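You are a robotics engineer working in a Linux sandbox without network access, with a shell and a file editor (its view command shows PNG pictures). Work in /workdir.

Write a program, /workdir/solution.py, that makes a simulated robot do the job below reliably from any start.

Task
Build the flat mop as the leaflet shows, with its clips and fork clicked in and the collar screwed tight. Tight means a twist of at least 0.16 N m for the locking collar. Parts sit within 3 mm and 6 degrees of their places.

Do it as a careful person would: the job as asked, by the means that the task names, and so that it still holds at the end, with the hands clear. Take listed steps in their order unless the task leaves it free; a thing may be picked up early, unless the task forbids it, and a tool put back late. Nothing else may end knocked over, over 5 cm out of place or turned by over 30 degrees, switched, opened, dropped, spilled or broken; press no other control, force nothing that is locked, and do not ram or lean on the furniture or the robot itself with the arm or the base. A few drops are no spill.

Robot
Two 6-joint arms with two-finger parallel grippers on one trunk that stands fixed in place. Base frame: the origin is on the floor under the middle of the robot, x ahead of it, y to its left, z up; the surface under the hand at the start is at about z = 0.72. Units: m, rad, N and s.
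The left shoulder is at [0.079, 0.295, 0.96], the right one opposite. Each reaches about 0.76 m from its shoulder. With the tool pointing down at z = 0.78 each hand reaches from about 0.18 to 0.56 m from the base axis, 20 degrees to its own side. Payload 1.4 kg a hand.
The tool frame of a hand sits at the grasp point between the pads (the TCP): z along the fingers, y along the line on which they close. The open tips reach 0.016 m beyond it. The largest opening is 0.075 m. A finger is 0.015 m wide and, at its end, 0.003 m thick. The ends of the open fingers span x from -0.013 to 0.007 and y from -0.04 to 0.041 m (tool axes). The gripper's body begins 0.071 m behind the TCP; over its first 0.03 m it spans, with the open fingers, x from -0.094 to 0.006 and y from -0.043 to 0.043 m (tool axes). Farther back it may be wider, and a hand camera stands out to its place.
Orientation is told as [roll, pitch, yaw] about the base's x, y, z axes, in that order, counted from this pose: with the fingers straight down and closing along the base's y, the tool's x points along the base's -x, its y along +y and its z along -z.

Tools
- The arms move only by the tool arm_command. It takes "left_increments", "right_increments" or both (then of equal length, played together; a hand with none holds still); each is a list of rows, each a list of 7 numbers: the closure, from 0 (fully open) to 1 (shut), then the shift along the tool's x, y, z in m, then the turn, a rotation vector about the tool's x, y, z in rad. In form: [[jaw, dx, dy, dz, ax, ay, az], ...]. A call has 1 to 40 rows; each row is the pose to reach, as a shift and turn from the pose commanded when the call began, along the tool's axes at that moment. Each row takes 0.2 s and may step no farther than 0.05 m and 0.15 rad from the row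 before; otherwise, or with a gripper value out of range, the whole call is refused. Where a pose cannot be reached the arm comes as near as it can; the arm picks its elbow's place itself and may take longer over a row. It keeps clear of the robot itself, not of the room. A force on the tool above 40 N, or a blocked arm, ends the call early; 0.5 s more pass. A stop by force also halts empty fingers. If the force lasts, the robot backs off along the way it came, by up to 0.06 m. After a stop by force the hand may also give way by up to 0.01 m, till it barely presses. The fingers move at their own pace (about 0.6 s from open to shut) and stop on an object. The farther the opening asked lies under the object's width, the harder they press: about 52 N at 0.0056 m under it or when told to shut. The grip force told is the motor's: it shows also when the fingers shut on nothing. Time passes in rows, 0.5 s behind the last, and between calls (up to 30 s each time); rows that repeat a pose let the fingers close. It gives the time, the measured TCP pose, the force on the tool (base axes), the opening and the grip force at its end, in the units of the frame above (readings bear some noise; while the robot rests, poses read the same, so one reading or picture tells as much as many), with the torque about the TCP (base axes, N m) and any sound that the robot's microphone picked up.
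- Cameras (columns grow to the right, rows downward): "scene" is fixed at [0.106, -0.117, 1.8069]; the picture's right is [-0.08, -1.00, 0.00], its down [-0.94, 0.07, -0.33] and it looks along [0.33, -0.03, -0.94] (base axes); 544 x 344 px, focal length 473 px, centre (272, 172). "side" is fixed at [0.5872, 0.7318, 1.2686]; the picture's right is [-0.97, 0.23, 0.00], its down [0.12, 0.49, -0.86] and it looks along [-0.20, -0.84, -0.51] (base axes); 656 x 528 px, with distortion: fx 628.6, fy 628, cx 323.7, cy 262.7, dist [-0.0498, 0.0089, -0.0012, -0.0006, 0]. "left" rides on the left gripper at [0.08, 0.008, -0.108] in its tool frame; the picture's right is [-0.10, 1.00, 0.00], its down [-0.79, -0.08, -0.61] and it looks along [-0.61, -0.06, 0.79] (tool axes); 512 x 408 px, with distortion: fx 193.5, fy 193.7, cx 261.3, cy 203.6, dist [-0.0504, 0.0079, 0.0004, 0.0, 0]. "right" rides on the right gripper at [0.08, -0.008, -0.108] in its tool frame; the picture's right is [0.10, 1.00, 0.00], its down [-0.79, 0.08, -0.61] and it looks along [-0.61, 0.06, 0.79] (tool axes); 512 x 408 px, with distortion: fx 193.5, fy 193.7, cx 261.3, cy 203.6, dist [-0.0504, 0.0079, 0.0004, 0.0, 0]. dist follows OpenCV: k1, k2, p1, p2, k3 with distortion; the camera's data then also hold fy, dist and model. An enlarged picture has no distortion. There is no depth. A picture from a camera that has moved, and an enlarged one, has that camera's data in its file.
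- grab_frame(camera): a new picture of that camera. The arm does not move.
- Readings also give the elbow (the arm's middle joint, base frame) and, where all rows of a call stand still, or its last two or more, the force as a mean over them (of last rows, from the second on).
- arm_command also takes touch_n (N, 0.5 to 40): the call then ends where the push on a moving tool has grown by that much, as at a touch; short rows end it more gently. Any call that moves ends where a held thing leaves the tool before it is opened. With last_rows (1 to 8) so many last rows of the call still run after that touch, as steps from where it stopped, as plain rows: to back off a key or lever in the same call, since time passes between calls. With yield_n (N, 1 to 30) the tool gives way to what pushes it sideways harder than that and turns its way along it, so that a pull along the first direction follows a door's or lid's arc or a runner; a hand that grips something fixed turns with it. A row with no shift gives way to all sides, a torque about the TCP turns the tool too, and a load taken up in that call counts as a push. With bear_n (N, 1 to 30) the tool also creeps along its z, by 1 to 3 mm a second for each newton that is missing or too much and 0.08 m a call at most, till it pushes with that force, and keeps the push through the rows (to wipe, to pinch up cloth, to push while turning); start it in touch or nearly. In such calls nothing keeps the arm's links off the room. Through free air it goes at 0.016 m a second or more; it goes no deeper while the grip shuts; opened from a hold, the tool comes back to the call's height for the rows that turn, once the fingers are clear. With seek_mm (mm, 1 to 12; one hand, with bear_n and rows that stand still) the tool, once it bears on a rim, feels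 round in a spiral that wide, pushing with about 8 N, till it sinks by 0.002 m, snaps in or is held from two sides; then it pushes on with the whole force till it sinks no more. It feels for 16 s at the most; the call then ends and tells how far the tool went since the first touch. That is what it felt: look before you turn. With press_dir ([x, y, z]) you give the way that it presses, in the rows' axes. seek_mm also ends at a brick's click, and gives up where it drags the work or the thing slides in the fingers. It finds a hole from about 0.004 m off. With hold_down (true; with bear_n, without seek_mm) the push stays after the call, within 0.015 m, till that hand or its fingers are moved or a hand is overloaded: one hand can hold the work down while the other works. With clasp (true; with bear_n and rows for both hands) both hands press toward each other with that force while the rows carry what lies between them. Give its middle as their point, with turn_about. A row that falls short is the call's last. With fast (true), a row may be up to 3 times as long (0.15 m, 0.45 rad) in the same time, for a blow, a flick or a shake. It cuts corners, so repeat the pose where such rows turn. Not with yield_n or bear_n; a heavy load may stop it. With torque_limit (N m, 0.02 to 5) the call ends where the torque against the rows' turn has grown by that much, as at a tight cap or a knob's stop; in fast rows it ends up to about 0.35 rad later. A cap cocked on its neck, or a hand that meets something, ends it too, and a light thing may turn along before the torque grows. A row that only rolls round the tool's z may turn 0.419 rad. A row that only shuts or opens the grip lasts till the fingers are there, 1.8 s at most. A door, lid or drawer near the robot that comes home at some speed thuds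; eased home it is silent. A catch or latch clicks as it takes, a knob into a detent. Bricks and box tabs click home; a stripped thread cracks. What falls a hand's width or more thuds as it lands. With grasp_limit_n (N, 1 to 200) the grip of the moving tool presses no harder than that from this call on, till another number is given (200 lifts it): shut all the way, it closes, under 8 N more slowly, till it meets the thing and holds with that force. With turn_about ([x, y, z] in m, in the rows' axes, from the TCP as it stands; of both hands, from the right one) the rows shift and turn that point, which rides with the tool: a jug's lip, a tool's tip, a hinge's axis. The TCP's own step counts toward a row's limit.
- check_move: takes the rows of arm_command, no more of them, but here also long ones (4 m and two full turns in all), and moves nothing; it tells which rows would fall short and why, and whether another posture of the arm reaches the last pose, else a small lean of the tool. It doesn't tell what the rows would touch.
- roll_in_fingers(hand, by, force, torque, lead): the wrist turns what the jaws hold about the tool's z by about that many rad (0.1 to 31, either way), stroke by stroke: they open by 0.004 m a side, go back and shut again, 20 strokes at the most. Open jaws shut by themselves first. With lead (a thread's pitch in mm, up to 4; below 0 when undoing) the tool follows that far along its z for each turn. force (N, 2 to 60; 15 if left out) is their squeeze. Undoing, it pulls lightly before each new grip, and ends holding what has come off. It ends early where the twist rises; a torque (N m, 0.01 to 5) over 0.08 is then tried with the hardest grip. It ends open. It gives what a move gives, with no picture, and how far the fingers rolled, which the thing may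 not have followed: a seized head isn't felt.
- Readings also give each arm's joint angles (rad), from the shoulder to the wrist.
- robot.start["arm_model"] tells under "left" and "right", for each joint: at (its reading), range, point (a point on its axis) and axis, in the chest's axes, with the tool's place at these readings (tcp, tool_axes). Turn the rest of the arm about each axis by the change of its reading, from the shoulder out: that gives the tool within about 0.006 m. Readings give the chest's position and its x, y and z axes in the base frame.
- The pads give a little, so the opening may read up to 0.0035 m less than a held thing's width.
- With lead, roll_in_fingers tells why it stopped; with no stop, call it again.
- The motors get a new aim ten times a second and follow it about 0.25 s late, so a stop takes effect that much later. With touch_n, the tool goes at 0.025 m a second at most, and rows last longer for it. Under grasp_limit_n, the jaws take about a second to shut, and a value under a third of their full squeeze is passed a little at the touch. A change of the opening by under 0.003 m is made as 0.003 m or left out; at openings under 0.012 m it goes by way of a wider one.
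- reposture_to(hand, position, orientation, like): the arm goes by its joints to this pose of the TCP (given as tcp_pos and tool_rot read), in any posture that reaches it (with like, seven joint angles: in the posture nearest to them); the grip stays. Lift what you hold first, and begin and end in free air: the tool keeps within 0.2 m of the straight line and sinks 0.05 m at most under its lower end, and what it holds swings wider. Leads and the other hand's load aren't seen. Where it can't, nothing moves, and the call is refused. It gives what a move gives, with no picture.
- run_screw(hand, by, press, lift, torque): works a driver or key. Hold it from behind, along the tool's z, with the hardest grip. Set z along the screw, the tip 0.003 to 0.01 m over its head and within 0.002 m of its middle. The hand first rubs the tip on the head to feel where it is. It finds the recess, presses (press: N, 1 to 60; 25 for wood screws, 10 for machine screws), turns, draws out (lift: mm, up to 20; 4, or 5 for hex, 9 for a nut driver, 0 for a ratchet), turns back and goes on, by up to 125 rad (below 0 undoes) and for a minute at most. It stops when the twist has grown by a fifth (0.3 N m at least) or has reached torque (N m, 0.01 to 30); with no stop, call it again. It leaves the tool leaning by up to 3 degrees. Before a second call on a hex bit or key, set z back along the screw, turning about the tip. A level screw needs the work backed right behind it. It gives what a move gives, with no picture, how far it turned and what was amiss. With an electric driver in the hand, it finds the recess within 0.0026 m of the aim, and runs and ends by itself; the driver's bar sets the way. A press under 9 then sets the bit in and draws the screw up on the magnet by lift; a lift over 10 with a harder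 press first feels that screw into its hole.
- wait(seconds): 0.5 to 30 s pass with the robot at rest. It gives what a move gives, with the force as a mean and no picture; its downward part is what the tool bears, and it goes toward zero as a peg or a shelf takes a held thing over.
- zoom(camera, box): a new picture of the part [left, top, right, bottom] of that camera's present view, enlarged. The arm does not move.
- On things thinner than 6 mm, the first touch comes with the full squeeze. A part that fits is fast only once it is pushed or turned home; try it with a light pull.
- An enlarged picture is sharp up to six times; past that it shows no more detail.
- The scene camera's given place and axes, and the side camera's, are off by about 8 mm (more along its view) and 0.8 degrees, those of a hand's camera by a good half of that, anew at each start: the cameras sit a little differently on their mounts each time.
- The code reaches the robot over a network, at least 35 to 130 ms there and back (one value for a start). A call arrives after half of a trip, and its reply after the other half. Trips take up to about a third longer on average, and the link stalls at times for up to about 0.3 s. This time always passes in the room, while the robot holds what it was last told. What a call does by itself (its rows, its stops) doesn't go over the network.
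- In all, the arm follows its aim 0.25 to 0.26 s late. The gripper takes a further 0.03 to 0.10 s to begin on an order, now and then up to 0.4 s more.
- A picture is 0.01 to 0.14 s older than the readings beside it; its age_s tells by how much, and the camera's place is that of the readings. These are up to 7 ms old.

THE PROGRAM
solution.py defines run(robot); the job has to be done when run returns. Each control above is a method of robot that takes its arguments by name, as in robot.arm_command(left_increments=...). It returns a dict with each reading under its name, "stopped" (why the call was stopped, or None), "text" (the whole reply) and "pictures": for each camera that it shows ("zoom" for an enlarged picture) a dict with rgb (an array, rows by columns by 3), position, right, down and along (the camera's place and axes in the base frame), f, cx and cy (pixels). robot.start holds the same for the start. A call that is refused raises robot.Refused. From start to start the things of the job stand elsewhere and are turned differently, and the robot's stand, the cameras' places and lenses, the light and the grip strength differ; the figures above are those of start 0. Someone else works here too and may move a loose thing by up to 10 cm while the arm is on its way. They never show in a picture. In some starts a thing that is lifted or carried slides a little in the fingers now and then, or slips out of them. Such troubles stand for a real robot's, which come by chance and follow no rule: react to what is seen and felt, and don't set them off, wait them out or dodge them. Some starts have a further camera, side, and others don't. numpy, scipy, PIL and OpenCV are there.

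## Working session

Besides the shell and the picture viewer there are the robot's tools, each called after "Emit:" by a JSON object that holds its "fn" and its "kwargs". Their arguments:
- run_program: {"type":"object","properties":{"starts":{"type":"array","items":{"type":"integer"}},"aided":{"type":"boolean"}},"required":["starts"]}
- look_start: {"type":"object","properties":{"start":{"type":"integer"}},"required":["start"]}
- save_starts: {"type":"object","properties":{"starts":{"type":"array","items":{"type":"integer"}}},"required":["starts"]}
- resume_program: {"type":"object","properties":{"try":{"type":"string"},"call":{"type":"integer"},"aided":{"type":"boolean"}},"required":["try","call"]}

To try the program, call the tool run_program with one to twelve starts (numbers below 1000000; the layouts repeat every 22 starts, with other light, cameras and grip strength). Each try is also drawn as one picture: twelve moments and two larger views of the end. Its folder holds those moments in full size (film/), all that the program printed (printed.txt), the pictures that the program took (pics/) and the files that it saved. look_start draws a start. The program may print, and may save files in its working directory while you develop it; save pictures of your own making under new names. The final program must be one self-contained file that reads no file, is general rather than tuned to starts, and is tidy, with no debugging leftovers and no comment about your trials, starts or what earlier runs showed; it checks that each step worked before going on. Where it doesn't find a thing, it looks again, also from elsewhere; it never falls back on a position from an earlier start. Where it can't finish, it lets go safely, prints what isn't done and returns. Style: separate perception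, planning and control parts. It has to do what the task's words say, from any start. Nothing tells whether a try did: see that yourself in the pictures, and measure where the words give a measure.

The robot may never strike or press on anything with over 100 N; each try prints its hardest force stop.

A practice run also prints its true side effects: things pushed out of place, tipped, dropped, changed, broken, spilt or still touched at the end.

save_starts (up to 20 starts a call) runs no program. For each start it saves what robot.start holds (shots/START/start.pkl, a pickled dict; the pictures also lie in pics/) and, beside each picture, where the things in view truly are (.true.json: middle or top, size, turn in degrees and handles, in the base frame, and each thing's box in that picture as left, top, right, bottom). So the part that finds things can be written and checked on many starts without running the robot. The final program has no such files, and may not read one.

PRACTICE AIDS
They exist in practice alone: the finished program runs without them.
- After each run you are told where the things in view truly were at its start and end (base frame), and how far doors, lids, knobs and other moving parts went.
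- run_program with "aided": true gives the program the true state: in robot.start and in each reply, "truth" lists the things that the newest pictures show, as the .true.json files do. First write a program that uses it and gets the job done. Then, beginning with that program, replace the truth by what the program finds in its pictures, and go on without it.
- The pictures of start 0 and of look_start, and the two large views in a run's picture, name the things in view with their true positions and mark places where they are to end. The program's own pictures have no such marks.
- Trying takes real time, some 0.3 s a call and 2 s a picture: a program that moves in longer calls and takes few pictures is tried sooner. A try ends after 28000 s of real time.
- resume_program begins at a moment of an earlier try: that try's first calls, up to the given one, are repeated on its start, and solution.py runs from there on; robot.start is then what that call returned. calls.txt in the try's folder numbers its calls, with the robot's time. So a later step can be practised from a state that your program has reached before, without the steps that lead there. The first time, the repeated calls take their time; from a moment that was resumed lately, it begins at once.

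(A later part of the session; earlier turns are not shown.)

```bash
cd /workdir; cat src/c_models.py; cat tools/D.py 2>/dev/null; cat tools/x_debug.py; cat tools/x_full.py; cat tools/mkm.sh
```

```text
# =============================================================================
# Models of the parts and the hands
# =============================================================================

COLOURS = TEAL, YELLOW, RED, DARK, GREY, WOOD, METAL, PLAIN = range(8)
ALONG_X, QUARTER_TURN = rot(Y * np.pi / 2), turn(Z * np.pi / 2)


@dataclass
class Shape:
    """What a camera can see of a rigid thing: convex solids with their colours, their edges and their skin.

    An edge sample has the columns: point, tangent, the normals of its two faces, rounding, colour.
    A skin sample has: point, normal, colour.
    """
    solids: list
    colours: list
    edges: np.ndarray
    skin: np.ndarray

    def moved(self, T):
        edges, skin = self.edges.copy(), self.skin.copy()
        for samples, vectors in ((edges, 4), (skin, 2)):
            for k in range(vectors):
                samples[:, 3 * k:3 * k + 3] = samples[:, 3 * k:3 * k + 3] @ T[:3, :3].T
            samples[:, :3] += T[:3, 3]
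        return Shape([solid.moved(T) for solid in self.solids], self.colours, edges, skin)

    def __add__(self, other):
        return Shape(self.solids + other.solids, self.colours + other.colours,
                     np.vstack([self.edges, other.edges]), np.vstack([self.skin, other.skin]))

    def faceless(self, margin=0.0):
        return Shape([solid.grown(margin) for solid in self.solids], self.colours, self.edges[:0], self.skin[:0])

    @property
    def corners(self):
        return np.vstack([solid.corners for solid in self.solids])


def sample_lines(a, b, spacing):
    """Points along the lines from a to b, and the line that each one belongs to."""
    counts = np.maximum(1, np.round(np.linalg.norm(b - a, axis=1) / spacing)).astype(int)
    line = np.repeat(np.arange(len(a)), counts)
    share = np.concatenate([(np.arange(n) + 0.5) / n for n in counts])
    return a[line] + (b - a)[line] * share[:, None], line


def body(colour, solids, rounding=0.8 * MM, spacing=2.5 * MM):
    edges, skin = [], []
    for solid in solids:
        a, b, left, right = solid.edges()
        points, line = sample_lines(a, b, spacing)
        left, right = left[line], right[line]
        core = points - rounding * (left + right) / (1 + np.maximum((left * right).sum(1, keepdims=True), 0))
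        edges.append(np.c_[core, unit(b - a)[line], left, right, np.tile([rounding, colour], (len(line), 1))])
        points, normals = solid.skin(1.6 * spacing)
        skin.append(np.c_[points, normals, np.full(len(points), colour)])
    return Shape(list(solids), [colour] * len(solids), np.vstack(edges), np.vstack(skin))


def rim(colour, outline, frame, spacing=2.5 * MM):
    """The edge of an opening in the face whose normal is the frame's z."""
    following = np.roll(outline, -1, axis=0)
    points, line = sample_lines(outline, following, spacing)
    edges = np.c_[points, unit(following - outline)[line], np.tile([*Z, *Z, 0, colour], (len(line), 1))]
    return Shape([], [], edges, np.zeros((0, 7))).moved(frame)


def mm(*values):
    return np.array(values, float) * MM


def mm_box(x, y, z):
    return box(*mm(x, y, z).T)


def mm_drum(*profile, frame=np.eye(4), count=32):
    return drum(mm(*profile), frame, count)


def cross_hole(colour, radius, x, z):
    """The mouth of a hole along x, in the face that looks away from the middle."""
    return rim(colour, ring(radius * MM, 0, 16), pose(rot(Y * np.sign(x) * np.pi / 2), mm(x, 0, z)))


PLATE_TOP = 18 * MM
CLIP_HOLES = mm((95, 23, 0), (95, -23, 0), (-95, 23, 0), (-95, -23, 0))
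CLIP_STEM = 9 * MM
RECESS_DEPTH, FORK_BASE, FORK_HALF, FORK_HEIGHT, HINGE_HEIGHT = mm(9, 14.3, 21.5, 43.8, 32.8)
SOCKET_HEIGHT, SOCKET_BORE, SOCKET_THREAD, SOCKET_HOLE = mm(78, 40, 17.5, 18.5)
PIN_LENGTH, TUBE_SHOULDER, TUBE_LENGTH, COLLAR_HEIGHT, STAND_HEIGHT, STAND_FLOOR = mm(46, 190, 212, 27, 50, 8)
COLLAR_GRIP, COLLAR_LIP, COLLAR_WIDTH = mm(11, 21, 39)


def plate_shape():
    corners = [ring(12.2 * MM, 0) + mm(*at) for at in itertools.product((-117.5, 117.5), (-35.2, 35.2), (0, -11.5))]
    shape = body(TEAL, [Solid(np.vstack(corners))], 0.3 * MM, 4 * MM)
    for hole in CLIP_HOLES:
        shape += rim(TEAL, ring(7.9 * MM, 0, 16), shift(hole))
    recess = mm((22.5, 17.5, 0), (-22.5, 17.5, 0), (-22.5, -17.5, 0), (22.5, -17.5, 0))
    shape += rim(TEAL, recess, np.eye(4), 4 * MM)
    cloth = mm_box((-135, 135), (-52.5, 52.5), (-18, -12.5))
    return shape + Shape([cloth], [PLAIN], shape.edges[:0], shape.skin[:0])


def clip_shape():
    return body(YELLOW, [mm_drum((5.7, 0), (7.1, 1.4), (7.1, 9)), mm_drum((14, 9), (14, 16.8), (12, 19))], 0.2 * MM)


def fork_shape():
    solids = [mm_box((-21.5, 21.5), (-16.4, 16.4), (0, 14.3))]
    holes = []
    for side in (-1, 1):
        top = [(10.9 * np.cos(a), 32.9 + 10.9 * np.sin(a)) for a in np.linspace(0, np.pi, 11)]
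        profile = top + [(-10.9, 14.3), (10.9, 14.3)]
        solids.append(Solid(mm(*[(side * x, y, z) for x in (12.5, 21.6) for y, z in profile])))
        solids.append(mm_box((-12.6, 12.6), (side * 13.8, side * 16.6), (14.3, 19.5)))
        hole, facing = cross_hole(DARK, 3.7, 21.6, 32.8), turn(Z * np.pi * (side < 0))
        holes += [hole.moved(facing), hole.moved(facing @ shift(mm(-34.1, 0, 0)))]
    return sum(holes, body(DARK, solids))


def socket_shape():
    shape = body(GREY, [mm_box((-11.8, 11.8), (-11, 11), (0, 33.4)), mm_drum((16, 33.4), (16, 60.3)),
                        mm_drum((14.15, 60.3), (14.15, 78))], 0.5 * MM)
    shape += rim(GREY, ring(11.5 * MM, 0), shift(Z * SOCKET_HEIGHT))
    return shape + cross_hole(GREY, 3.2, 11.8, 18.2) + cross_hole(GREY, 3.2, -11.8, 18.2)


def pin_shape():
    shaft = mm_drum((2.45, 0), (2.45, 43.6), (0.8, 46), frame=pose(ALONG_X), count=16)
    return body(RED, [mm_box((-23.8, 0), (-7.9, 7.9), (-7.9, 7.9))], 1.5 * MM, 2 * MM) + body(RED, [shaft], 0, 2 * MM)


def tube_shape(knob_colour=DARK, spacing=2.5 * MM):
    return (body(METAL, [mm_drum((11, 0), (11, 190))], 0.3 * MM, 4 * MM)
            + body(knob_colour, [mm_drum((8, 190), (8, 210), (6.2, 212))], 0.3 * MM, spacing))


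def end_on_tube_shape():
    """The tube as seen from just over its knob. Its shiny foot is left out, as it melts into the rim below it."""
    shape = tube_shape(PLAIN, 1.5 * MM)
    return replace(shape, edges=shape.edges[shape.edges[:, 2] > 2 * MM])


def knob_shape():
    """The end of the knob on the tube, which is all that shows of it through the collar."""
    shape = body(DARK, [mm_drum((8, -22), (8, -2), (6.2, 0))], 0.1 * MM, 1.5 * MM)
    return replace(shape, edges=shape.edges[shape.edges[:, 2] > -3 * MM], skin=shape.skin[shape.skin[:, 2] > -3 * MM])


def collar_shape():
    shape = body(RED, [mm_drum((19.6, 0), (19.6, 20.4)), mm_drum((18.1, 20.4), (18.1, 27))], 1 * MM)
    return (shape + rim(RED, ring(12.3 * MM, 0), shift(Z * COLLAR_HEIGHT))
            + rim(RED, ring(14.7 * MM, 0), turn(X * np.pi)))


def stand_shape():
    return body(WOOD, [mm_box((-35, 35), (-35, 35), (0, 50))], 0.3 * MM, 4 * MM)


def leaflet_shape():
    """The leaning sheet with its large picture of the plate, which lies over the origin."""
    def sheet(colour, sides, ends, lift):
        return body(colour, [Solid(mm(*[(0.516 * s - 24 - lift + d, y, 0.855 * s) for s in ends for y in sides
                                        for d in (0, 0.5)]))], 0, 8 * MM)

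    prop = Solid(mm(*[(x, y, z) for x, z in ((-23, 0), (137, 265), (170, 0)) for y in (-108, 312)]))
    paper, picture = sheet(PLAIN, (-108, 312), (0, 310), 0), sheet(TEAL, (-86, 86), (14, 80), 1)
    return picture + Shape([prop], [PLAIN], paper.edges, paper.skin[::12])


FINGER_TIP = mm((5.8, 16, 2.8), (-5.3, 16, 1.7), (-21.5, -3, 3.8), (5.7, -3, 6.3))
FINGER_MIDDLE = mm((5.7, -3, 6.3), (-21.5, -3, 3.8), (-43, -30, 15), (6, -30, 17))
FINGER_ROOT = mm((6, -30, 17), (-43, -30, 15), (-94, -55, 22), (-94, -66, 22), (7, -66, 22), (7, -55, 22))
FINGERS = [[Solid([(x, side * y, z) for x, z, thickness in profile for y in (0, thickness)])
            for profile in (FINGER_TIP, FINGER_MIDDLE, FINGER_ROOT)] for side in (-1, 1)]
FINGER_REACH, WIDEST, FINGER_GAP = mm(16, 75, 20)
PADS, CAMERA = mm((0, 0, 11), (80, 0, -108))
HAND_BODY = [mm_box((-94, 6), (-43, 43), (-87, -58)), mm_box((-94, -70), (-20, 20), (-110, -87)),
             mm_drum((30, -190), (30, -87), frame=shift(mm(-44, 0, 0)), count=12),
             mm_box((-14, 78), (-12, 12), (-130, -114)),
             mm_box((-16, 16), (-23, 23), (-14, 14)).moved(pose(rot(-Y * 37 * DEG), mm(91, 0, -121)))]
FINGER_CLOUDS = [np.vstack([solid.cloud(9 * MM) for solid in finger]) for finger in FINGERS]
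BODY_CLOUD = np.vstack([solid.cloud(14 * MM) for solid in HAND_BODY])


def finger_solids(width):
    return [solid.moved(shift(Y * side * width / 2)) for side, finger in zip((-1, 1), FINGERS) for solid in finger]


def hand_cloud(width):
    return np.vstack([BODY_CLOUD, FINGER_CLOUDS[0] - Y * width / 2, FINGER_CLOUDS[1] + Y * width / 2])


def fingertips_shape(width):
    shape = body(DARK, finger_solids(width)[::3], 0, 1.2 * MM)
    shape.edges = shape.edges[shape.edges[:, 2] > FINGER_TIP[:, 1].min() + 0.5 * MM]
    return shape


def resting(shape, R):
    """The pose in which the shape, turned by R, lies on the table over the origin."""
    corners = shape.corners @ R.T
    middle = (corners.min(axis=0) + corners.max(axis=0)) / 2
    return pose(R, (-middle[0], -middle[1], TABLE_Z - corners[:, 2].min()))


PINCH_STEP = 3.75 * DEG


@dataclass
class Grasp:
    """The tool's pose in a part's frame, the part's width between the pads, and how much less it is liked."""
    tool: np.ndarray
    width: float
    cost: float = 0.0


def pinches(point, axis, width, cost=0.0, short=0.0):
    """Grasps of a point of a part along a closing axis, from every side; the pads may stop short of it (all in mm)."""
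    R = align(Y, axis) @ spins(Y, np.arange(0, 2 * np.pi - 1e-6, PINCH_STEP))
    return [Grasp(T, width * MM, cost) for T in transforms(R, mm(*point) - R @ (PADS + short * MM * Z))]


@dataclass(eq=False)
class Kind:
    """A kind of part: its shape, how it can lie on the table and how it can be held.

    Its first rest is the usual one. It looks the same after a turn by the period about its z (0: any turn).
    """
    name: str
    shape: Shape
    colour: int
    period: float
    rests: list
    grasps: list = field(default_factory=list)
    centred: bool = True

    def __post_init__(self):
        self.rests = [resting(self.shape, rot(vector)) if self.centred else shift(TABLE_Z * Z) for vector in self.rests]
        corners = self.shape.corners
        self.middle = (corners.min(axis=0) + corners.max(axis=0)) / 2
        self.radius = np.linalg.norm(corners - self.middle, axis=1).max()
        self.hull = Solid(corners)
        self.cloud = np.vstack([solid.cloud(10 * MM) for solid in self.shape.solids])
        self.twins = transforms(spins(Z, np.arange(0, 6.28, self.period or 15 * DEG)), 0 * Z)
        self.grasps = [grasp for grasp in self.grasps if min(
            solid.distance(apply(grasp.tool, BODY_CLOUD)).min() for solid in self.shape.solids) > 8 * MM]

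    def twin_near(self, T, other):
        """The pose that looks like T and is turned least from the other."""
        R = T[:3, :3].T @ other[:3, :3]
        spin = np.arctan2(R[1, 0] - R[0, 1], R[0, 0] + R[1, 1])
        return T @ turn(Z * (spin - wrap(spin, self.period) if self.period else spin))


UPRIGHT, ON_SIDE, ON_END, UPSIDE_DOWN = 0 * X, X * np.pi / 2, Y * np.pi / 2, X * np.pi
PLATE = Kind("plate", plate_shape(), TEAL, np.pi, [UPRIGHT])
LEAFLET = Kind("leaflet", leaflet_shape(), TEAL, 2 * np.pi, [UPRIGHT], centred=False)
STAND = Kind("stand", stand_shape(), WOOD, np.pi / 2, [UPRIGHT])
CLIP = Kind("clip", clip_shape(), YELLOW, 0, [UPRIGHT, UPSIDE_DOWN, ON_SIDE, X * 52.7 * DEG],
            pinches((0, 0, 17.5), Y, 28) + pinches((0, 0, 19), Y, 28, 0.3) + pinches((0, 0, 10.5), Y, 28, 1.5))
FORK = Kind("fork", fork_shape(), DARK, np.pi, [ON_SIDE, UPRIGHT, ON_END],
            pinches((0, 0, 27), X, 43) + pinches((17, 0, 22), Z, 44, 2) + pinches((17, 0, 22), -Z, 44, 2))
SOCKET = Kind("socket", socket_shape(), GREY, np.pi, [UPRIGHT, UPSIDE_DOWN, ON_SIDE, ON_END],
              [grasp for a in range(0, 180, 30) for grasp in pinches((0, 0, 47), rot(Z * a * DEG) @ X, 32)])
PIN = Kind("pin", pin_shape(), RED, 2 * np.pi, [UPRIGHT],
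           [grasp for sign in (1, -1)
            for grasp in pinches((-14, 0, 2), sign * Y, 16) + pinches((-12, 0, 0), sign * X, 24, 4, 9)])
TUBE = Kind("tube", tube_shape(), DARK, 0, [ON_SIDE],
            pinches((0, 0, 100), Y, 22) + pinches((0, 0, 135), Y, 22, 0.3) + pinches((0, 0, 170), Y, 22, 0.6))
COLLAR = Kind("collar", collar_shape(), RED, 0, [UPRIGHT, UPSIDE_DOWN, ON_SIDE], pinches((0, 0, 11), Y, 39))


def thumbs(point, way, yaws, width=0, hinge=Y):
    """Poses of the tool whose fingertips, that far apart, push a point of a part along a way (mm and degrees).

    The tool tilts about one of its axes, which stays level.
    """
    tilts = spins(hinge, np.arange(-50, 51, 5) * DEG)
    R = (spins(Z, np.array(yaws) * DEG)[:, None] @ TOOL_DOWN @ tilts).reshape(-1, 3, 3)
    tips = mm(*itertools.product((-5.5, 5.5), (-3, 3), (0,)), *itertools.product((-12, 5.5), (-4, 4), (-8,)))
    places = mm(*point) - np.outer((way @ R @ tips.T).max(axis=1), way) - R @ (FINGER_REACH * Z)
    return [Grasp(T, width * MM) for T in transforms(R, places)]


@dataclass
class Step:
    """A step of the leaflet: the part's seats in the plate's frame, the way in (in its own axes) and how deep.

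    The part counts as in if it is seen no more than the slack short of its seat. One that may need a last push
    also has the ways to give it one.
    """
    kind: Kind
    seats: list
    way: np.ndarray
    depth: float
    slack: float
    presses: list = ()


FORK_SEAT = shift(-RECESS_DEPTH * Z)
SOCKET_SEAT = FORK_SEAT @ shift(FORK_BASE * Z)
TUBE_SEAT = SOCKET_SEAT @ shift((SOCKET_HEIGHT - SOCKET_BORE) * Z)
COLLAR_SEAT = SOCKET_SEAT @ shift((SOCKET_HEIGHT - SOCKET_THREAD) * Z)
DROOP = shift(-1.2 * MM * Z) @ turn(-11 * DEG * Y)
PIN_SEATS = [turn(Z * a) @ FORK_SEAT @ shift((-FORK_HALF, 0, HINGE_HEIGHT)) for a in (0, np.pi)]
CLIP_SEATS = [shift(hole - CLIP_STEM * Z) for hole in CLIP_HOLES]
STEPS = [*[Step(CLIP, CLIP_SEATS, -Z, CLIP_STEM, 2 * MM, thumbs((0, 0, 19), -Z, [0]))] * 4,
         Step(FORK, [FORK_SEAT], -Z, RECESS_DEPTH, 1.5 * MM, thumbs((0, 0, 43.8), -Z, [90], 31)),
         Step(SOCKET, [SOCKET_SEAT], -Z, FORK_HEIGHT - FORK_BASE, 3.3 * MM,
              [Grasp(grasp.tool, COLLAR_WIDTH + FINGER_GAP + 5 * MM) for grasp in SOCKET.grasps]),
         Step(PIN, PIN_SEATS, X, PIN_LENGTH, 2.8 * MM, thumbs((-23.8, 0, -3), X, range(0, 360, 15))),
         Step(TUBE, [TUBE_SEAT], -Z, SOCKET_BORE, 8 * MM),
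         Step(COLLAR, [COLLAR_SEAT], -Z, TUBE_SEAT[2, 3] + TUBE_LENGTH - COLLAR_SEAT[2, 3], 25 * MM)]
STEP_OF = {step.kind: step for step in STEPS}
LEVELLING = Step(PIN, PIN_SEATS, -Z, 0, 0, thumbs((-17, 0, 7.9), -Z, np.r_[45:136:9, 225:316:9], 0, X))
< truncated lines 320-370 >
...).astype(int)
    im=im[lo[1]:hi[1],lo[0]:hi[0]].copy(); cv2.putText(im,txt,(4,18),0,0.55,(255,255,0),2); return im
def sheet(ims,cols,path='/workdir/view/a.png'):
    h=max(i.shape[0] for i in ims); w=max(i.shape[1] for i in ims); rows=-(-len(ims)//cols); S=np.zeros((h*rows,w*cols,3),np.uint8)
    for k,i in enumerate(ims): S[k//cols*h:k//cols*h+i.shape[0],k%cols*w:k%cols*w+i.shape[1]]=i
    cv2.imwrite(path,S[...,::-1])
_KINDS=[PLATE,LEAFLET,STAND,CLIP,FORK,SOCKET,PIN,TUBE,COLLAR]
def ckworld(path):
    import gzip; d=pickle.load(gzip.open('/workdir/runs/'+path)); c=Calibration(); w=World(c); c.state,c.spread=d['state'],d['spread']
    th=lambda t:t and Thing(_KINDS[t[0]],t[1],t[2]); seats=[s for st in STEPS for s in st.seats]
    w.built=[(_KINDS[k],seats[i]) for k,i in d['built']]; w.loose=[th(t) for t in d['loose']]; w.stand,w.leaflet,w.bare,w.wall=th(d['stand']),th(d['leaflet']),d['bare'],d['wall']
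    w.d=d; w.load=d['load'] and Load(d['load'][0],_KINDS[d['load'][1]],d['load'][2],*([np.eye(4)]*(len(d['load'])==5)),*d['load'][3:]); return w
_IDX={}
def nextview(r,k=1):
    """the k-th zoom after a record's view, from the same place"""
    run=os.path.dirname(os.path.dirname(r.file))
    if run not in _IDX: _IDX[run]=[(f,json.load(open(f))) for f in sorted(glob.glob(run+'/pics/*_zoom.json'),key=lambda f:int(os.path.basename(f).split('_')[0]))]
    L=_IDX[run]; v=r.view
    for i,(f,j) in enumerate(L):
        if abs(j['f']-v.f)<0.2 and abs(j['cx']-.5-v.centre[0])<0.2 and abs(j['cy']-.5-v.centre[1])<0.2 and np.array_equal(cv2.imread(f[:-4]+'png')[...,::-1],v.rgb):
            f,j=L[i+k]; rgb=cv2.imread(f[:-4]+'png')[...,::-1].copy(); w=View(rgb,v.camera,j['f'],(j['cx']-.5,j['cy']-.5),v.table_chroma,v.blockers); w.rgb=rgb; return w
import pickle, time, os, sys, traceback, json
np.set_printoptions(precision=2, suppress=True, linewidth=200)
_LOG = open('log.txt', 'w'); _N = [0]; _W = [None]; _TRUTH = {}; _FITS = []
def note(*a):
    print('[%d %.0fs]' % (_N[0], time.process_time()), *[('%.3f' % x if isinstance(x, float) else x) for x in a], file=_LOG, flush=True)
_call = Link.call
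def _logged(self, name, **kw):
    _N[0] += 1
    r = _call(self, name, **kw)
    for t in r.get('truth', []):
        if 'size' in t: _TRUTH.setdefault(t['name'], []).append((_N[0], t))
    if name != 'zoom':
        h = 'left' if 'left_increments' in kw else 'right'
        opts = {k: v for k, v in kw.items() if 'increments' not in k}
        txt = r['text']; lines = [l for l in txt.split('\n') if 'out of reach' in l or not l.startswith(('left', 'right', 'time', 'chest', 'head', 'stops so'))]
        rows = kw.get(h + '_increments', [])
        if opts or r['stopped'] or len(rows) == 1 or lines:
            note('  cmd', h, len(rows), {k: (np.round(v, 2) if isinstance(v, list) else v) for k, v in opts.items()}, 'F', np.array(r[h + '_wrist_force']), 'T', np.array(r[h + '_torque']), 'w %.1f' % (r[h + '_gripper_width'] * 1000), '|', ' / '.join(lines)[:400])
    return r
Link.call = _logged
KN={'mop plate':PLATE,'cloth clip':CLIP,'swivel fork':FORK,'handle socket':SOCKET,'pivot pin':PIN,'handle tube':TUBE,'locking collar':COLLAR,'handle stand':STAND}
def _truth(kind, middle):
    name = [n for n, k in KN.items() if k is kind]
    ts = _TRUTH.get(name[0], []) if name else []
    if not ts: return ''
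    ts = [t for n, t in ts if n >= ts[-1][0] - (8 if kind is CLIP else 0)]
    t = min(ts[::-1], key=lambda t: np.linalg.norm(t['centre'] - middle))
    return 'err %s true %s yaw %s tilt %s' % (((middle - t['centre']) * 1000).round(1), t['centre'], t['yaw'], t['tilt'])
def _save(view, shape, T, txt, blockers=()):
    im = ((np.clip(view.image, 0, 255) / 255) ** 0.65 * 255).astype(np.uint8)
    e = visible_edges(shape, T, view, blockers)
    for p, w in zip(e.uv, e.weight): cv2.circle(im, (int(round(p[0])), int(round(p[1]))), 1, (0, 255, 0) if w == 1 else (255, 0, 255), -1)
    cv2.putText(im, txt, (4, 22), 0, 0.7, (255, 255, 0), 2)
    cv2.imwrite('fit_%03d_%s.jpg' % (_N[0], txt.split()[0]), im[..., ::-1])
def _plain(x):
    if isinstance(x, View): return dict(_view=cv2.imencode('.png', x.rgb)[1], camera=x.camera, f=x.f, centre=x.centre, chroma=x.table_chroma, blockers=_plain(x.blockers))
    if isinstance(x, Solid): return dict(_solid=x.corners.astype(np.float32), planes=x.planes.astype(np.float32))
    if isinstance(x, (list, tuple)): return [_plain(y) for y in x]
    return x
_vinit = View.__init__
def _vkeep(self, rgb, *a, **k): _vinit(self, rgb, *a, **k); self.rgb = rgb
View.__init__ = _vkeep
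def _record(tag, **k):
    os.makedirs('rec', exist_ok=True); pickle.dump({n: _plain(v) for n, v in k.items()}, open('rec/%03d_%s.pkl' % (_N[0], tag), 'wb'))
_fit = fit_edges
def fit_edges(shape, T, views, *a, **k):
    f = _fit(shape, T, views, *a, **k); _FITS.append((f, shape, views)); del _FITS[:-40]; return f
def _wrap(name, last=False):
    inner = globals()[name]
    def outer(*a, **k):
        del _FITS[:]
        res = None
        try:
            res = inner(*a, **k); return res
        finally:
            if _FITS:
                f, shape, views = _FITS[-1] if last else max(_FITS, key=lambda x: x[0].score)
                if name == 'sight_load':
                    _record('load', view=a[0], tool=a[1], kind=a[2].kind.name, pose=a[2].pose, gripped=a[2].gripped, width=a[2].width, blockers=a[3], result=res and res.pose, truth=_truth(a[2].kind, apply(a[1] @ a[2].pose, a[2].kind.middle)))
                    if res is not None: f = min((x[0] for x in _FITS), key=lambda f: np.abs(inv(a[1]) @ f.pose @ shift(-PADS) @ a[2].gripped - res.pose).max())
                if name == 'sight_thing':
                    _record('thing', view=views[0], kind=a[3].kind.name, pose=a[3].pose, result=f.pose, blockers=a[1].blockers(a[3]), truth=_truth(a[3].kind, apply(f.pose, a[3].kind.middle)))
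                    if res is not None: f = min((x[0] for x in _FITS), key=lambda f: np.abs(f.pose - res[0]).max())
                txt = '%s %.2f %.2f n%d' % (name.split('_')[1], f.support, f.colour, f.count)
                _save(views[-1], shape, f.pose, txt)
                extra = ''
                if name == 'sight_thing': extra = a[3].kind.name + ' ' + _truth(a[3].kind, apply(f.pose, a[3].kind.middle)) + ' yaw %.1f' % np.degrees(heading(f.pose[:3, 0]))
                if name == 'sight_tube': extra = gap(a[1], f.pose)[3:] / DEG; _record('tube', view=a[0], foot=a[1], blockers=a[2])
                if name == 'fit_plate': extra = _truth(PLATE, apply(f.pose, PLATE.middle)) + ' yaw %.1f' % np.degrees(heading(f.pose[:3, 0]))
                if name == 'sight_load': extra = gap(a[1] @ shift(PADS), f.pose); extra = str(np.r_[extra[:3] @ a[1][:3, :3] * 1000, extra[3:] @ a[1][:3, :3] / DEG]) + ' ' + _truth(a[2].kind, apply(f.pose @ shift(-PADS) @ a[2].gripped, a[2].kind.middle))
                note(' ', txt, extra)
    globals()[name] = outer
_wrap('sight_thing'); _wrap('sight_tube'); _wrap('fit_plate'); _wrap('sight_load'); _wrap('find_plate'); _wrap('fit_fingertips')
_first = Transfer.solve
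def _first_logged(self, *a, **k):
    chain = _first(self, *a, **k); v = chain[0]
    note('plan', ','.join(u.hand[0] + '%d' % (np.degrees(np.arccos(-u.tool[2, 2].clip(-1, 1))) * np.sign(-u.tool[2, 0])) for u in chain), 'at', v.tool[:3, 3], 'crooked' * (v.station.cost > 0), 'spare %.0f' % (1000 * self.spaces[0].calibration.posture(v.hand, v.tool)[1]))
    return chain
Transfer.solve = _first_logged
Arm.push = property(lambda self: -self.read("wrist_force"))
_survey = Worker.survey
def _survey_logged(self, *a, **k):
    try: return _survey(self, *a, **k)
    finally:
        for t in self.world.loose + [self.world.stand, self.world.leaflet]:
            if t: note('  found', t.kind.name, t.score, t.middle, _truth(t.kind, t.middle))
        note('  wall', self.world.wall)
Worker.survey = _survey_logged
_KINDS = [PLATE, LEAFLET, STAND, CLIP, FORK, SOCKET, PIN, TUBE, COLLAR]
def checkpoint(w, tag):
    wd = w.world; th = lambda t: t and (_KINDS.index(t.kind), t.pose, t.score, t.out)
    seats = [s for st in STEPS for s in st.seats]
    d = dict(n=_N[0], state=wd.calibration.state, spread=wd.calibration.spread, built=[(_KINDS.index(k), [i for i, s in enumerate(seats) if s is T][0]) for k, T in wd.built],
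             loose=[th(t) for t in wd.loose], stand=th(wd.stand), leaflet=th(wd.leaflet), bare=wd.bare, wall=wd.wall, mounts=w.cameras.mounts, chromas=w.cameras.chromas,
             lenses={k: dict(v, rgb=np.zeros(v['rgb'].shape, bool)) for k, v in w.cameras.lenses.items()}, closure={h: a.closure for h, a in w.arms.items()}, aim={h: a.aim for h, a in w.arms.items()},
             load=w.load and (w.load.hand, _KINDS.index(w.load.kind), w.load.width, w.load.lay, w.load.pose, w.load.gripped), last=w.last and (STEPS.index(w.last.step), 0, 0, 0, w.link.latched, w.last.secured), latched=w.link.latched)
    import gzip; pickle.dump(d, gzip.open('ck_%03d.pkl' % _N[0], 'wb')); note('CHECKPOINT', tag)
def restore(robot, path):
    import gzip; d = pickle.load(gzip.open(path)); robot.start['pictures'] = d['lenses']; w = globals().get('Builder', Fitter)(robot); wd = w.world; _N[0] = d['n']
    th = lambda t: t and Thing(_KINDS[t[0]], *t[1:], *([0.06 * Z] * (len(t) == 3 and _KINDS[t[0]] is TUBE))); seats = [s for st in STEPS for s in st.seats]
    wd.calibration.state, wd.calibration.spread = d['state'], d['spread']; wd.built = [(_KINDS[k], seats[i]) for k, i in d['built']]
    wd.loose = [th(t) for t in d['loose']]; wd.stand, wd.leaflet, wd.bare, wd.wall = th(d['stand']), th(d['leaflet']), d['bare'], d['wall']
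    w.cameras.mounts, w.cameras.chromas = d['mounts'], d['chromas']
    for h, a in w.arms.items(): a.closure = d['closure'][h]; a.aim = d.get('aim', {}).get(h, a.aim)
    l = d['load']
    if l: w.load = Load(l[0], _KINDS[l[1]], l[2], *([np.eye(4)] * (len(l) == 5)), *l[3:])
    l = d.get('last')
    if l and wd.built: w.last = Fitting(STEPS[l[0]], wd.built[-1][1], l[5])
    w.link.latched = d.get('latched', True)
    w.awake = True
    return w
def guarded(f):
    def run(robot):
        try: f(robot)
        except Exception as e:
            note(traceback.format_exc()[-1500:]); _print('ended:', repr(e)[:150])
        note('END')
    return run

def _seated(view, step, T, fit, others):
    _save(view, step.kind.shape, fit.pose, 'seated %.2f' % fit.score, others); _record('seated', view=view, kind=step.kind.name, T=T, result=fit.pose, blockers=others)
    note("SEATED", step.kind.name, gap(np.eye(4), inv(T) @ fit.pose) * np.r_[[1000] * 3, [1 / DEG] * 3], fit.score, _truth(step.kind, apply(T, step.kind.middle)))
def _turned(s, at, torque, twist, centre):
    d = {KN.get(t['name']): t for t in s.arm.link.readings.get('truth', [])}
    note('  t %.1f %.3f tw %.3f' % (at, torque, twist), 'F', s.arm.push, 'off', (apply(s.arm.tool, PADS) - centre) * 1000, ' '.join('%s %s' % (k.name[:2], d[k]['yaw']) for k in (COLLAR, SOCKET, FORK, PLATE) if k in d), d[COLLAR]['centre'][2] if COLLAR in d else '')
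_print = print
def print(*a, **k):
    if 'file' in k: return _print(*a, **k)
    note('PRINT', *a)
_search = search
def search(kind, views, *a, **k):
    r = _search(kind, views, *a, **k); note('  search', kind.name, np.array([t.score for t in r])); return r
_tiles = Cameras.tiles
def _tiles_logged(self, name, *a):
    v = _tiles(self, name, *a); _record('tiles', views=v, name=name); return v
Cameras.tiles = _tiles_logged
def verdict(w):
    d = {}
    for cam, pts in (('scene', None),):
        r = w.link.robot.zoom(camera=cam, box=w.cameras.frame(cam, pts))
        for t in r.get('truth', []):
            if 'size' in t and t['name'] in KN: d.setdefault(KN[t['name']], []).append(t)
    if PLATE not in d: return
    P = d[PLATE][0]; R = rot(Z * P['yaw'] * DEG)
    note('VERDICT', ' | '.join('%s %s y%d t%d' % (k.name[:2], np.round((np.array(t['centre']) - P['centre']) @ R * 1000).astype(int), wrap((t['yaw'] - P['yaw']) * DEG, np.pi) / DEG * bool(k.period), t['tilt']) for k, ts in d.items() if k not in (PLATE, STAND) for t in ts), 'latched', w.link.latched)

def until(w, n):
    inner = w.proceed
    def proceed():
        if len(w.world.built) >= n and w.last and w.last.secured: w.park(*HANDS); w.done = True
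        else: inner()
    w.proceed = proceed; w.build()
def as_fitted(w, kind, k=0, n=None):
    st = STEP_OF[kind]; seat = st.seats[k]
    if kind is PIN: seat = min(st.seats, key=lambda T: np.linalg.norm((w.world.plate @ T)[:3, 3] - w.arms[w.load.hand].tool[:3, 3]))
    w.load = None; w.world.built.append((kind, seat)); w.last = Fitting(st, seat)
    for a in w.arms.values(): a.aim = a.reading; a.closure = 1 - a.width / WIDEST
    if n: _N[0] = n
_travel = Worker.travel
def _travel_logged(self, hand, joints):
    arm = self.arms[hand]
    try: return _travel(self, hand, joints)
    except Trouble as t:
        if 'free way' in str(t):
            note('STUCK', hand, arm.joints, joints, arm.width, self.space(hand).clearance(np.array([arm.joints, joints]), arm.width, self.cargo(hand)) * 1000)
            checkpoint(self, 'stuck'); pickle.dump(dict(hand=hand, start=arm.joints, goal=joints, width=arm.width, other=self.arms[other_hand(hand)].joints), open('stuck_%03d.pkl' % _N[0], 'wb'))
        raise
Worker.travel = _travel_logged
@guarded
def run(robot):
    w = restore(robot, '/workdir/runs/089_start173/ck_165.pkl')
    wd = w.world
    wd.built = [(CLIP, s) for s in CLIP_SEATS if (wd.plate @ s)[0, 3] < 0.4]
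    w.last = None
    for a in w.arms.values():
        a.aim = a.reading
        a.closure = 1 - a.width / WIDEST
    a = w.arms['left']; a.closure = 1.0
    q = a.posture(); a.lead = np.zeros(6)
    a.aim = forward('left', q + give('left', q, apply(a.reading, PADS), -FORCE * Z))
    note('guess', gap(a.reading, a.aim) * 1000)
    tell = lambda tag: note(tag, 'F', a.push, 'tool', a.tool[:3, 3] * 1000, 'aim-reading', gap(a.reading, a.aim) * 1000, a.guessed)
    tell('start')
    a.relax(); tell('relaxed')
    w.load = Load('left', CLIP, 0.028, np.eye(4), np.eye(4), np.eye(4))
    w.let_go(); tell('let go')
    w.park('left'); tell('parked')
    w.travel('left', parked('left', 0.3)); tell('moved')
    w.park('left'); tell('parked')
    robot.grab_frame(camera='scene')
FORCE = 14
#!/bin/bash
# tools/mkm.sh 'stmt' RUN/ck_NNN.pkl ...  -> debug build that picks the checkpoint by the robot's time
cd /workdir; stmt="$1"; shift
python - "$stmt" "$@" <<'P'
import sys
d={}
for c in sys.argv[2:]:
    run,n=c.split('/')[0],int(c[-7:-4])
    t=[float(l.split()[1]) for l in open(f'/workdir/runs/{run}/calls.txt') if l.split()[0]==str(n)][0]; d[t]=c
open('tools/x_full.py','w').write(f'''@guarded
def run(robot):
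    d = {d!r}
    w = restore(robot, '/workdir/runs/' + d[min(d, key=lambda t: abs(t - robot.start['time']))])
    {sys.argv[1]}
    verdict(w)
''')
print(d)
P
python tools/build.py tools/x_debug.py tools/x_full.py
```

```bash
cd /workdir; sed -n 150,302p src/e_vision.py; cat src/f_planning.py
```

```text
def find_plate(cameras, world, name):
    """The pose of the plate, with what is built on it, wherever a camera sees it."""
    assembly, fits = copy(PLATE), []
    assembly.shape = world.assembly()
    for place in [world.plate[:3, 3]] * bool(world.built) + teal_patches(cameras.balance(name)):
        poses = [PLATE.twin_near(T, world.plate) for T in rest_poses(PLATE, place)]
        fits.append(find_near(assembly, poses, cameras.look(name, around(place, 0.19)), 0.06, 10))
        if fits[-1].score > SURE:
            break
    best = best_fit(fits)
    if best.score < LIKELY:
        raise Trouble("the plate is not in sight")
    return best.pose


def fit_plate(cameras, world, hand, radius=0.0, close_ups=(), load=None):
    """Fits the plate in a hand's view; with a radius, it is first searched for that far around its last place."""
    arm, T = cameras.arms[hand], world.plate
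    views = [cameras.look(hand, around(apply(T, PLATE.hull.corners), 0.01 + radius)), *close_ups]
    things = world.loose + [world.stand] + [load and Thing(load.kind, arm.tool @ load.pose)]
    blockers = [solid for thing in things if thing for solid in thing.solids]
    shape, starts = world.assembly(), [T]
    if radius:
        turned, grain = [T @ turn(Z * a * radius) for a in (-4, -2, 0, 2, 4)], max(3 * MM, radius / 6)
        starts += match(shape, turned, disc(radius, grain), views[0], grain, blockers, keep=2)
    if radius > 0.02:
        starts.append(find_near(PLATE, turned[1:4], views[0], radius, 10, blockers).pose)
    fit = best_fit(fit_edges(shape, T, views, belief(0.01, 0.05), 4 * MM, blockers) for T in starts)
    if fit.score < 0.45:
        raise Trouble("the plate is not where it was")
    return fit


def sight_plate(cameras, world, hand, *hints):
    """Fits the plate in a hand's view, which corrects both its place and the arm's errors; gives its pose.

    What this view tells little about is taken from the earlier ones.
    """
    arm, fit = cameras.arms[hand], fit_plate(cameras, world, hand, *hints)
    in_tool = inv(arm.tool) @ fit.pose
    world.calibration.update(hand, arm.reading, fit)
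    seen, known = arm.tool @ in_tool, belief(1.2 * MM, 0.3 * DEG)
    step = np.linalg.solve(fit.information / 4 + known, known @ gap(seen, world.plate))
    note("   fused", step[:3] * 1000, step[3:] / DEG, "of", gap(seen, world.plate)[:3] * 1000)
    return nudge(seen, step)


def sight_load(view, tool, load, blockers=()):
    """The load as a view shows it in the fingers, where it may have slid or, if nothing else fits, swung far.

    One that other things hide is taken to sit as before. Seen from its top, a tube that has sunk in the fingers
    differs by little more than its knob, so it is tried at each depth.
    """
    pads, held = tool @ shift(PADS), shift(-PADS) @ load.gripped
    end_on = load.kind is TUBE and np.hypot(*apply(inv(load.pose), CAMERA)[:2]) < 0.055
    shape, last = (end_on_tube_shape() if end_on else load.kind.shape).moved(held), tool @ load.pose @ inv(held)
    shown, whole = (len(visible_edges(shape, last, view, solids).points) for solids in (blockers, ()))
    if shown < min(whole / 2, 35):
        return load
    prior = belief(mm(1.5, 0.5, 1.5), 0.5 * DEG, tool[:3, :3])
    fit = kept = fit_edges(shape, last, [view], prior, 2.5 * MM, blockers, pads)
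    prior = belief(mm(3, 0.5, 3), np.array([0.7, 2, 0.7]) * DEG, tool[:3, :3])
    near = range(-12, 13, 3) if end_on else [0]
    sunk = [kept.pose @ shift(-k * MM * held[:3, 2]) for k in range(2, 40, 2) if end_on and kept.score < 0.75]
    for swings, needed in ((near, 0), (range(-42, 43, 6), 0), (range(-108, 109, 6), SURE)):
        swung = [pads @ turn(Y * a * DEG) for a in swings]
        starts = match(shape, swung, disc(0.014, 2 * MM, tool[:3, 0], tool[:3, 2]), view, 2 * MM, blockers)
        slid = best_fit((fit_edges(shape, T, [view], prior, 3 * MM, blockers) for T in starts + sunk), kept)
        note("   slid?", kept.score, slid.score, gap(pads, slid.pose)[:3] @ tool[:3, :3] * 1000, gap(pads, slid.pose)[3:] @ tool[:3, 1] / DEG)
        agreeing = slid.support * slid.count / (fit.support * fit.count + 1e-9)
        better = slid.score > fit.score + 0.18 and agreeing > 1 or slid.score > fit.score and agreeing > 1.5
        if better and slid.score > needed:
            fit = slid
        if fit.score > 0.45 and fit.count > 25:
            break
    if fit.score < 0.25:
        raise Trouble(f"the {load.kind.name} is not seen in the fingers")
    seen = inv(tool) @ fit.pose @ held
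    return replace(load, pose=seen, gripped=load.gripped if fit is kept else seen)


def sight_thing(cameras, world, hand, thing, radius):
    """The pose of a loose thing within the radius of its last place, and the hand's view that shows it.

    The socket looks much the same after a quarter turn, and is taken to be turned as before.
    """
    kind, blockers = thing.kind, world.blockers(thing)
    view = cameras.look(hand, around(thing.hull.corners, radius + 0.005))
    lean = 2 * DEG if kind is TUBE else 0.6 * DEG
    prior = belief((0.02, 0.02, 2.5 * MM), (lean, lean, 0.3))
    turns = (0,) if not kind.period and thing.pose[2, 2] > 0.9 else (-10, 0, 10)
    poses = [turn(Z * a * DEG, thing.middle) @ thing.pose for a in turns]
    fits = [fit_edges(kind.shape, T, [view], prior, 3 * MM, blockers)
            for T in match(kind.shape, poses, disc(radius, 2 * MM), view, 2 * MM, blockers, keep=2)]
    if kind is not TUBE and all(fit.score < 0.7 for fit in fits):
        fits.append(find_near(kind, rest_poses(kind, thing.middle), view, radius, 2, blockers))
    fit = best_fit(fits)
    if fit.score < 0.8 and floor_at([Thing(PLATE, world.plate)], thing.hull.corners[:, None] + ring(0.01, 0, 6)).any():
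        leaning = find_leaning(kind, thing.pose, view, radius, blockers)
        fit = leaning if leaning.score > fit.score + 0.1 else fit
    if fit.score < LIKELY:
        raise Trouble(f"the {kind.name} is not where it was")
    if kind is SOCKET and abs(fit.pose[:3, 0] @ thing.pose[:3, 0]) < 0.7:
        fit = fit_edges(kind.shape, fit.pose @ QUARTER_TURN, [view], prior, 2 * MM, blockers)
    return fit.pose, view


def sight_tube(view, foot, blockers):
    """The pose of the tube, which leans by its play over the pose of its foot."""
    fits = []
    for T in match(TUBE.shape, [foot], disc(0.02, 1.5 * MM), view, 1.5 * MM, blockers):
        T = pose(align(Z, apply(T, TUBE_LENGTH * Z) - foot[:3, 3]) @ foot[:3, :3], foot[:3, 3])
        fits.append(fit_edges(TUBE.shape, T, [view], belief(1.5 * MM, 4 * DEG), 2 * MM, blockers, foot))
    fit = best_fit(fits)
    if fit.score < LIKELY or angle(fit.pose[:3, 2], Z) > 5 * DEG:
        raise Trouble("the tube is not seen in the socket")
    return fit.pose


def sight_shoulder(view, tube, collar):
    """Where the middle of the tube's shoulder is, as seen from the side past the collar."""
    return apply(sight_tube(view, tube, Thing(COLLAR, collar).solids), TUBE_SHOULDER * Z)


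def sight_knob(view, tube, collar):
    """Where the end of the tube's knob is, as seen from above through the collar."""
    shape, prior = knob_shape(), belief(mm(5, 5, 1), 0.2 * DEG)
    place = np.r_[apply(collar, COLLAR_LIP * Z)[:2], apply(tube, TUBE_LENGTH * Z)[2]]
    starts = match(shape, [shift(place)], disc(7 * MM, 1 * MM), view, 1 * MM)
    fits = [fit_edges(shape, T, [view], prior, 1.5 * MM) for T in starts]
    fit = max(fits, key=lambda fit: fit.support, default=NO_FIT)
    if fit.support <= 0.7:
        raise Trouble("the knob is not seen through the collar")
    return fit.pose[:3, 3]


def sight_seated(view, step, seat, blockers):
    """The fit of a part in its seat or anywhere on the last of its way there. A pin that is far out hangs its head."""
    kind, stages = step.kind, [(seat, np.arange(-min(step.depth, 0.04), 2 * MM, 1.5 * MM))]
    if kind is PIN:
        stages = [(seat, mm(*np.arange(-25, 2, 1.5))), (seat @ DROOP, mm(*np.arange(-39, -20, 1.5)))]
    starts = []
    for T, depths in stages:
        rolled = [T @ turn(X * a * DEG) for a in (range(-40, 41, 10) if kind is PIN else [0])]
        starts += match(kind.shape, rolled, np.outer(depths, T[:3, :3] @ step.way), view, 1.5 * MM, blockers)
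    shifts, turns = ((3, 0.8, 0.8), (10, 2, 2)) if kind is PIN else ((2, 2, 2), (2, 2, 2))
    prior = belief(mm(*shifts), np.array(turns) * DEG, seat[:3, :3])
    fit = fit_edges(kind.shape, seat, [view], prior, 2.5 * MM, blockers)
    for T in starts:
        other = fit_edges(kind.shape, T, [view], prior, 2.5 * MM, blockers)
        fit = other if other.score > fit.score + 0.05 else fit
    return fit
# =============================================================================
# Planning: room to move
# =============================================================================

BODY_MARGIN = 3 * MM
LINK_BALLS = ([(1, Z * z, 0.05) for z in np.linspace(0, UPPER_ARM, 6)]
              + [(2, rot(-Y * FOREARM_BEND)[:, 2] * z + X * -0.02, 0.05) for z in np.linspace(0, FOREARM, 8)]
              + [(3, mm(0, 0, 20), 0.045), (3, mm(-60, 0, 74), 0.045), (3, mm(-60, 0, 30), 0.04)])
HAND_BALLS = [(6, mm(*point), radius * MM) for *point, radius in (
    (-44, 0, -165, 45), (-44, 0, -115, 50), (-70, 0, -70, 62), (-15, 0, -70, 62), (-20, 0, -20, 55),
    (20, 0, -122, 25), (55, 0, -122, 25), (91, 0, -121, 30))]
FURNITURE = [box((-0.15, -0.44, 0), (0.165, 0.44, 0.875)), box((-0.07, -0.05, 0), (0.03, 0.05, 2)),
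             box((-1, -2, 0), (2, 2, TABLE_Z))]
JOINT_ROOM, SPARE_REACH, ACROSS = 0.05, 1.5 * MM, np.cos(58 * DEG)


def balls(frames, layout):
    """The centres (..., n, 3) and radii of balls that ride on an arm's links."""
    link, offset, radius = (np.array(column) for column in zip(*layout))
    frames = frames[..., link, :, :]
    return (frames[..., :3, :3] @ offset[..., None])[..., 0] + frames[..., :3, 3], radius


class Space:
    """The room that one arm has among solids and beside the other arm."""

    def __init__(self, hand, calibration, solids, other_joints):
        self.hand, self.calibration, self.solids = hand, calibration, FURNITURE + list(solids)
        self.other = balls(links(other_hand(hand), other_joints), LINK_BALLS + HAND_BALLS)

    def strain(self, poses):
        """For tool poses (..., 4, 4): 0 with room in all joints, more near a limit, infinite out of reach."""
        q, spare = self.calibration.posture(self.hand, poses)
        room = np.delete(np.minimum(q - JOINT_LOW, JOINT_HIGH - q), 2, axis=-1).min(axis=-1)
        stretch = ramp(spare, 0.05, 0.006) ** 2 + 10 * ramp(spare, 0.026, 0.006) ** 2 + 5 * ramp(spare, 0.006, 0)
        strain = ramp(room, 0.3, JOINT_ROOM) ** 2 + stretch
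        return np.where((room > JOINT_ROOM) & (spare > SPARE_REACH), strain, np.inf)

    def clearance(self, q, width, load=None, enough=0.03):
        """For joint angles (m, 6): how far arm, hand and load (points in the tool frame) stay from everything."""
        frames = links(self.hand, np.atleast_2d(q))
        local = hand_cloud(width) if load is None else np.vstack([hand_cloud(width), load])
        centres, radii = balls(frames, LINK_BALLS[2:])
        tools = frames[:, 6]
        points = np.concatenate([centres, local @ tools[:, :3, :3].transpose(0, 2, 1) + tools[:, None, :3, 3]], 1)
        radii = np.r_[radii, np.full(len(BODY_CLOUD), BODY_MARGIN), np.zeros(len(local) - len(BODY_CLOUD))]
        low, high = (points - radii[:, None]).min(axis=1) - enough, (points + radii[:, None]).max(axis=1) + enough
        least = np.full(len(points), enough)
        for solid in self.solids:
            near = ((solid.low < high) & (solid.high > low)).all(axis=1)
            if near.any():
                least[near] = np.minimum(least[near], (solid.distance(points[near]) - radii).min(axis=1))
        outer = np.r_[:len(LINK_BALLS) - 2, len(LINK_BALLS) - 2:len(radii):7]
        apart = cdist(points[:, outer].reshape(-1, 3), self.other[0]).reshape(len(points), len(outer), -1)
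        return np.minimum(least, (apart - radii[outer, None] - self.other[1]).min(axis=(1, 2)) - 0.015)

    def clearance_at(self, poses, width, load=None):
        """The clearance at tool poses (..., 4, 4)."""
        q = inverse(self.hand, poses)[0]
        return self.clearance(q.reshape(-1, 6), width, load).reshape(q.shape[:-1])

    def admits(self, tool, width):
        """Whether the hand can be at a pose, if only just."""
        return self.calibration.posture(self.hand, tool)[1] > 0 and self.clearance_at(tool, width) > -3 * MM

    def route(self, start, goal, width, load, margin, narrows):
        """Joint angles to pass through from start to goal, or None: the shortest free way in a lazy roadmap.

        From an end with less room than the margin, the room has to grow, at the latest after the narrows' length.
        """
        ends = np.array([start, goal])
        tools = forward(self.hand, ends)
        allowed = np.minimum(self.clearance(ends, width, load), margin) - 2 * MM
        nodes = [start, goal]
        for T in tools:
            inward = unit((ARM_BASE[self.hand] - T[:3, 3]) * (1, 1, 0))
            for step in (0.04 * Z, 0.09 * Z, 0.16 * Z + 0.04 * inward, 0.1 * Z + 0.1 * inward, -0.07 * T[:3, 2],
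                         -0.14 * T[:3, 2], -0.03 * T[:3, 2]):
                q, spare = inverse(self.hand, shift(step) @ T)
                nodes += [q] if spare > 0 else []
        chance = np.random.default_rng(0)
        nodes += list(start + (goal - start) * chance.random((60, 1))
                      + chance.normal((0, -0.35, 0, 0, 0, 0), (0.35, 0.3, 0.3, 0.3, 0.2, 0.3), (60, 6)))
        nodes = np.clip(nodes, JOINT_LOW + 0.05, JOINT_HIGH - 0.05)
        nodes[:, 2] = np.maximum(nodes[:, 2], FOREARM_BEND + 0.35)
        nodes[:2] = ends

        def free(q):
            places = forward(self.hand, q)[:, None, :3, 3]
            beyond = np.maximum(np.linalg.norm(places - tools[:, :3, 3], axis=-1) - narrows, 0)
            needed = (allowed + 0.15 * beyond).min(axis=1)
            return self.clearance(q, width, load) > np.minimum(needed, margin)

        nodes = nodes[np.r_[True, True, free(nodes[2:])]]
        length = joint_distance(nodes[:, None], nodes)
        cost, checked = length + 0.05, set()
        for _ in range(300):
            before = dijkstra(cost, indices=0, return_predecessors=True)[1]
            if before[1] < 0:
                break
            path = [1]
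            while path[0] != 0:
                path.insert(0, before[path[0]])
            for a, b in zip(path, path[1:]):
                if (a, b) not in checked:
                    checked.add((a, b))
                    if not free(np.linspace(nodes[a], nodes[b], int(length[a, b] / 0.015) + 3)[1:-1]).all():
                        cost[a, b] = cost[b, a] = np.inf
                        break
            else:
                return nodes[path]
        return None


def joint_distance(a, b):
    """About how far the hand's parts travel between two postures."""
    return np.linalg.norm((a - b) * (0.5, 0.5, 0.45, 0.25, 0.18, 0.12), axis=-1)


def other_hand(hand):
    return HANDS[hand == "left"]


def parked(hand, inward=-0.35):
    """Joint angles with the arm folded back, its camera looking down, and turned that far toward the middle."""
    return np.array([-inward if hand == "left" else inward, -0.75, 2.2, 1.05, 0, 0])


def viewpoints(space, target, distances, width, across=0 * Z, count=400):
    """Free joint angles at which the hand's camera sees a target past the fingers and the trunk, the nearest first.

    The line of sight may be asked to run across a direction.
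    """
    chance, sight, found = np.random.default_rng(1), unit((-0.35, 0, 0.94)), []
    for distance in distances:
        yaws = heading(target - ARM_BASE[space.hand]) + chance.uniform(-1.4, 1.4, count)
        R = spins(Z, yaws) @ spins(-Y, chance.uniform(-0.5, 0.9, count)) @ TOOL_DOWN
        poses = transforms(R, target - R @ (CAMERA + distance * sight))
        poses = poses[(space.strain(poses) < 0.7) & (np.abs(R @ sight @ across) < ACROSS)][:40]
        poses = poses[[not hidden(FURNITURE[:1], apply(T, CAMERA), target + ring(0.05, 0, 6), 0).any() for T in poses]]
        if len(poses):
            found += list(inverse(space.hand, poses[space.clearance_at(poses, width) >= 0.03])[0])
        if len(found) >= 25:
            break
    return found


def beside(space, tool, load, point):
    """A pose near the tool's from which its camera sees the most around a point past the load and the fingers."""
    poses = np.array([shift(offset) @ tool for offset in np.vstack([ring(r, 0.006, 12) for r in (0.035, 0.05)])])
    solids = finger_solids(load.width) + [load.kind.hull.moved(load.pose)]
    spots = np.vstack([point + ring(0.012, z, 8) for z in (0, -0.022)])
    unseen = np.array([hidden(solids, CAMERA, apply(inv(T), spots), 2 * MM).mean() for T in poses])
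    cost = 3 * unseen + 0.3 * space.strain(poses) + 10 * np.linalg.norm((poses - tool)[:, :3, 3], axis=1)
    return poses[np.where(space.clearance_at(poses, load.width, load.cloud) > 5 * MM, cost, np.inf).argmin()]
```

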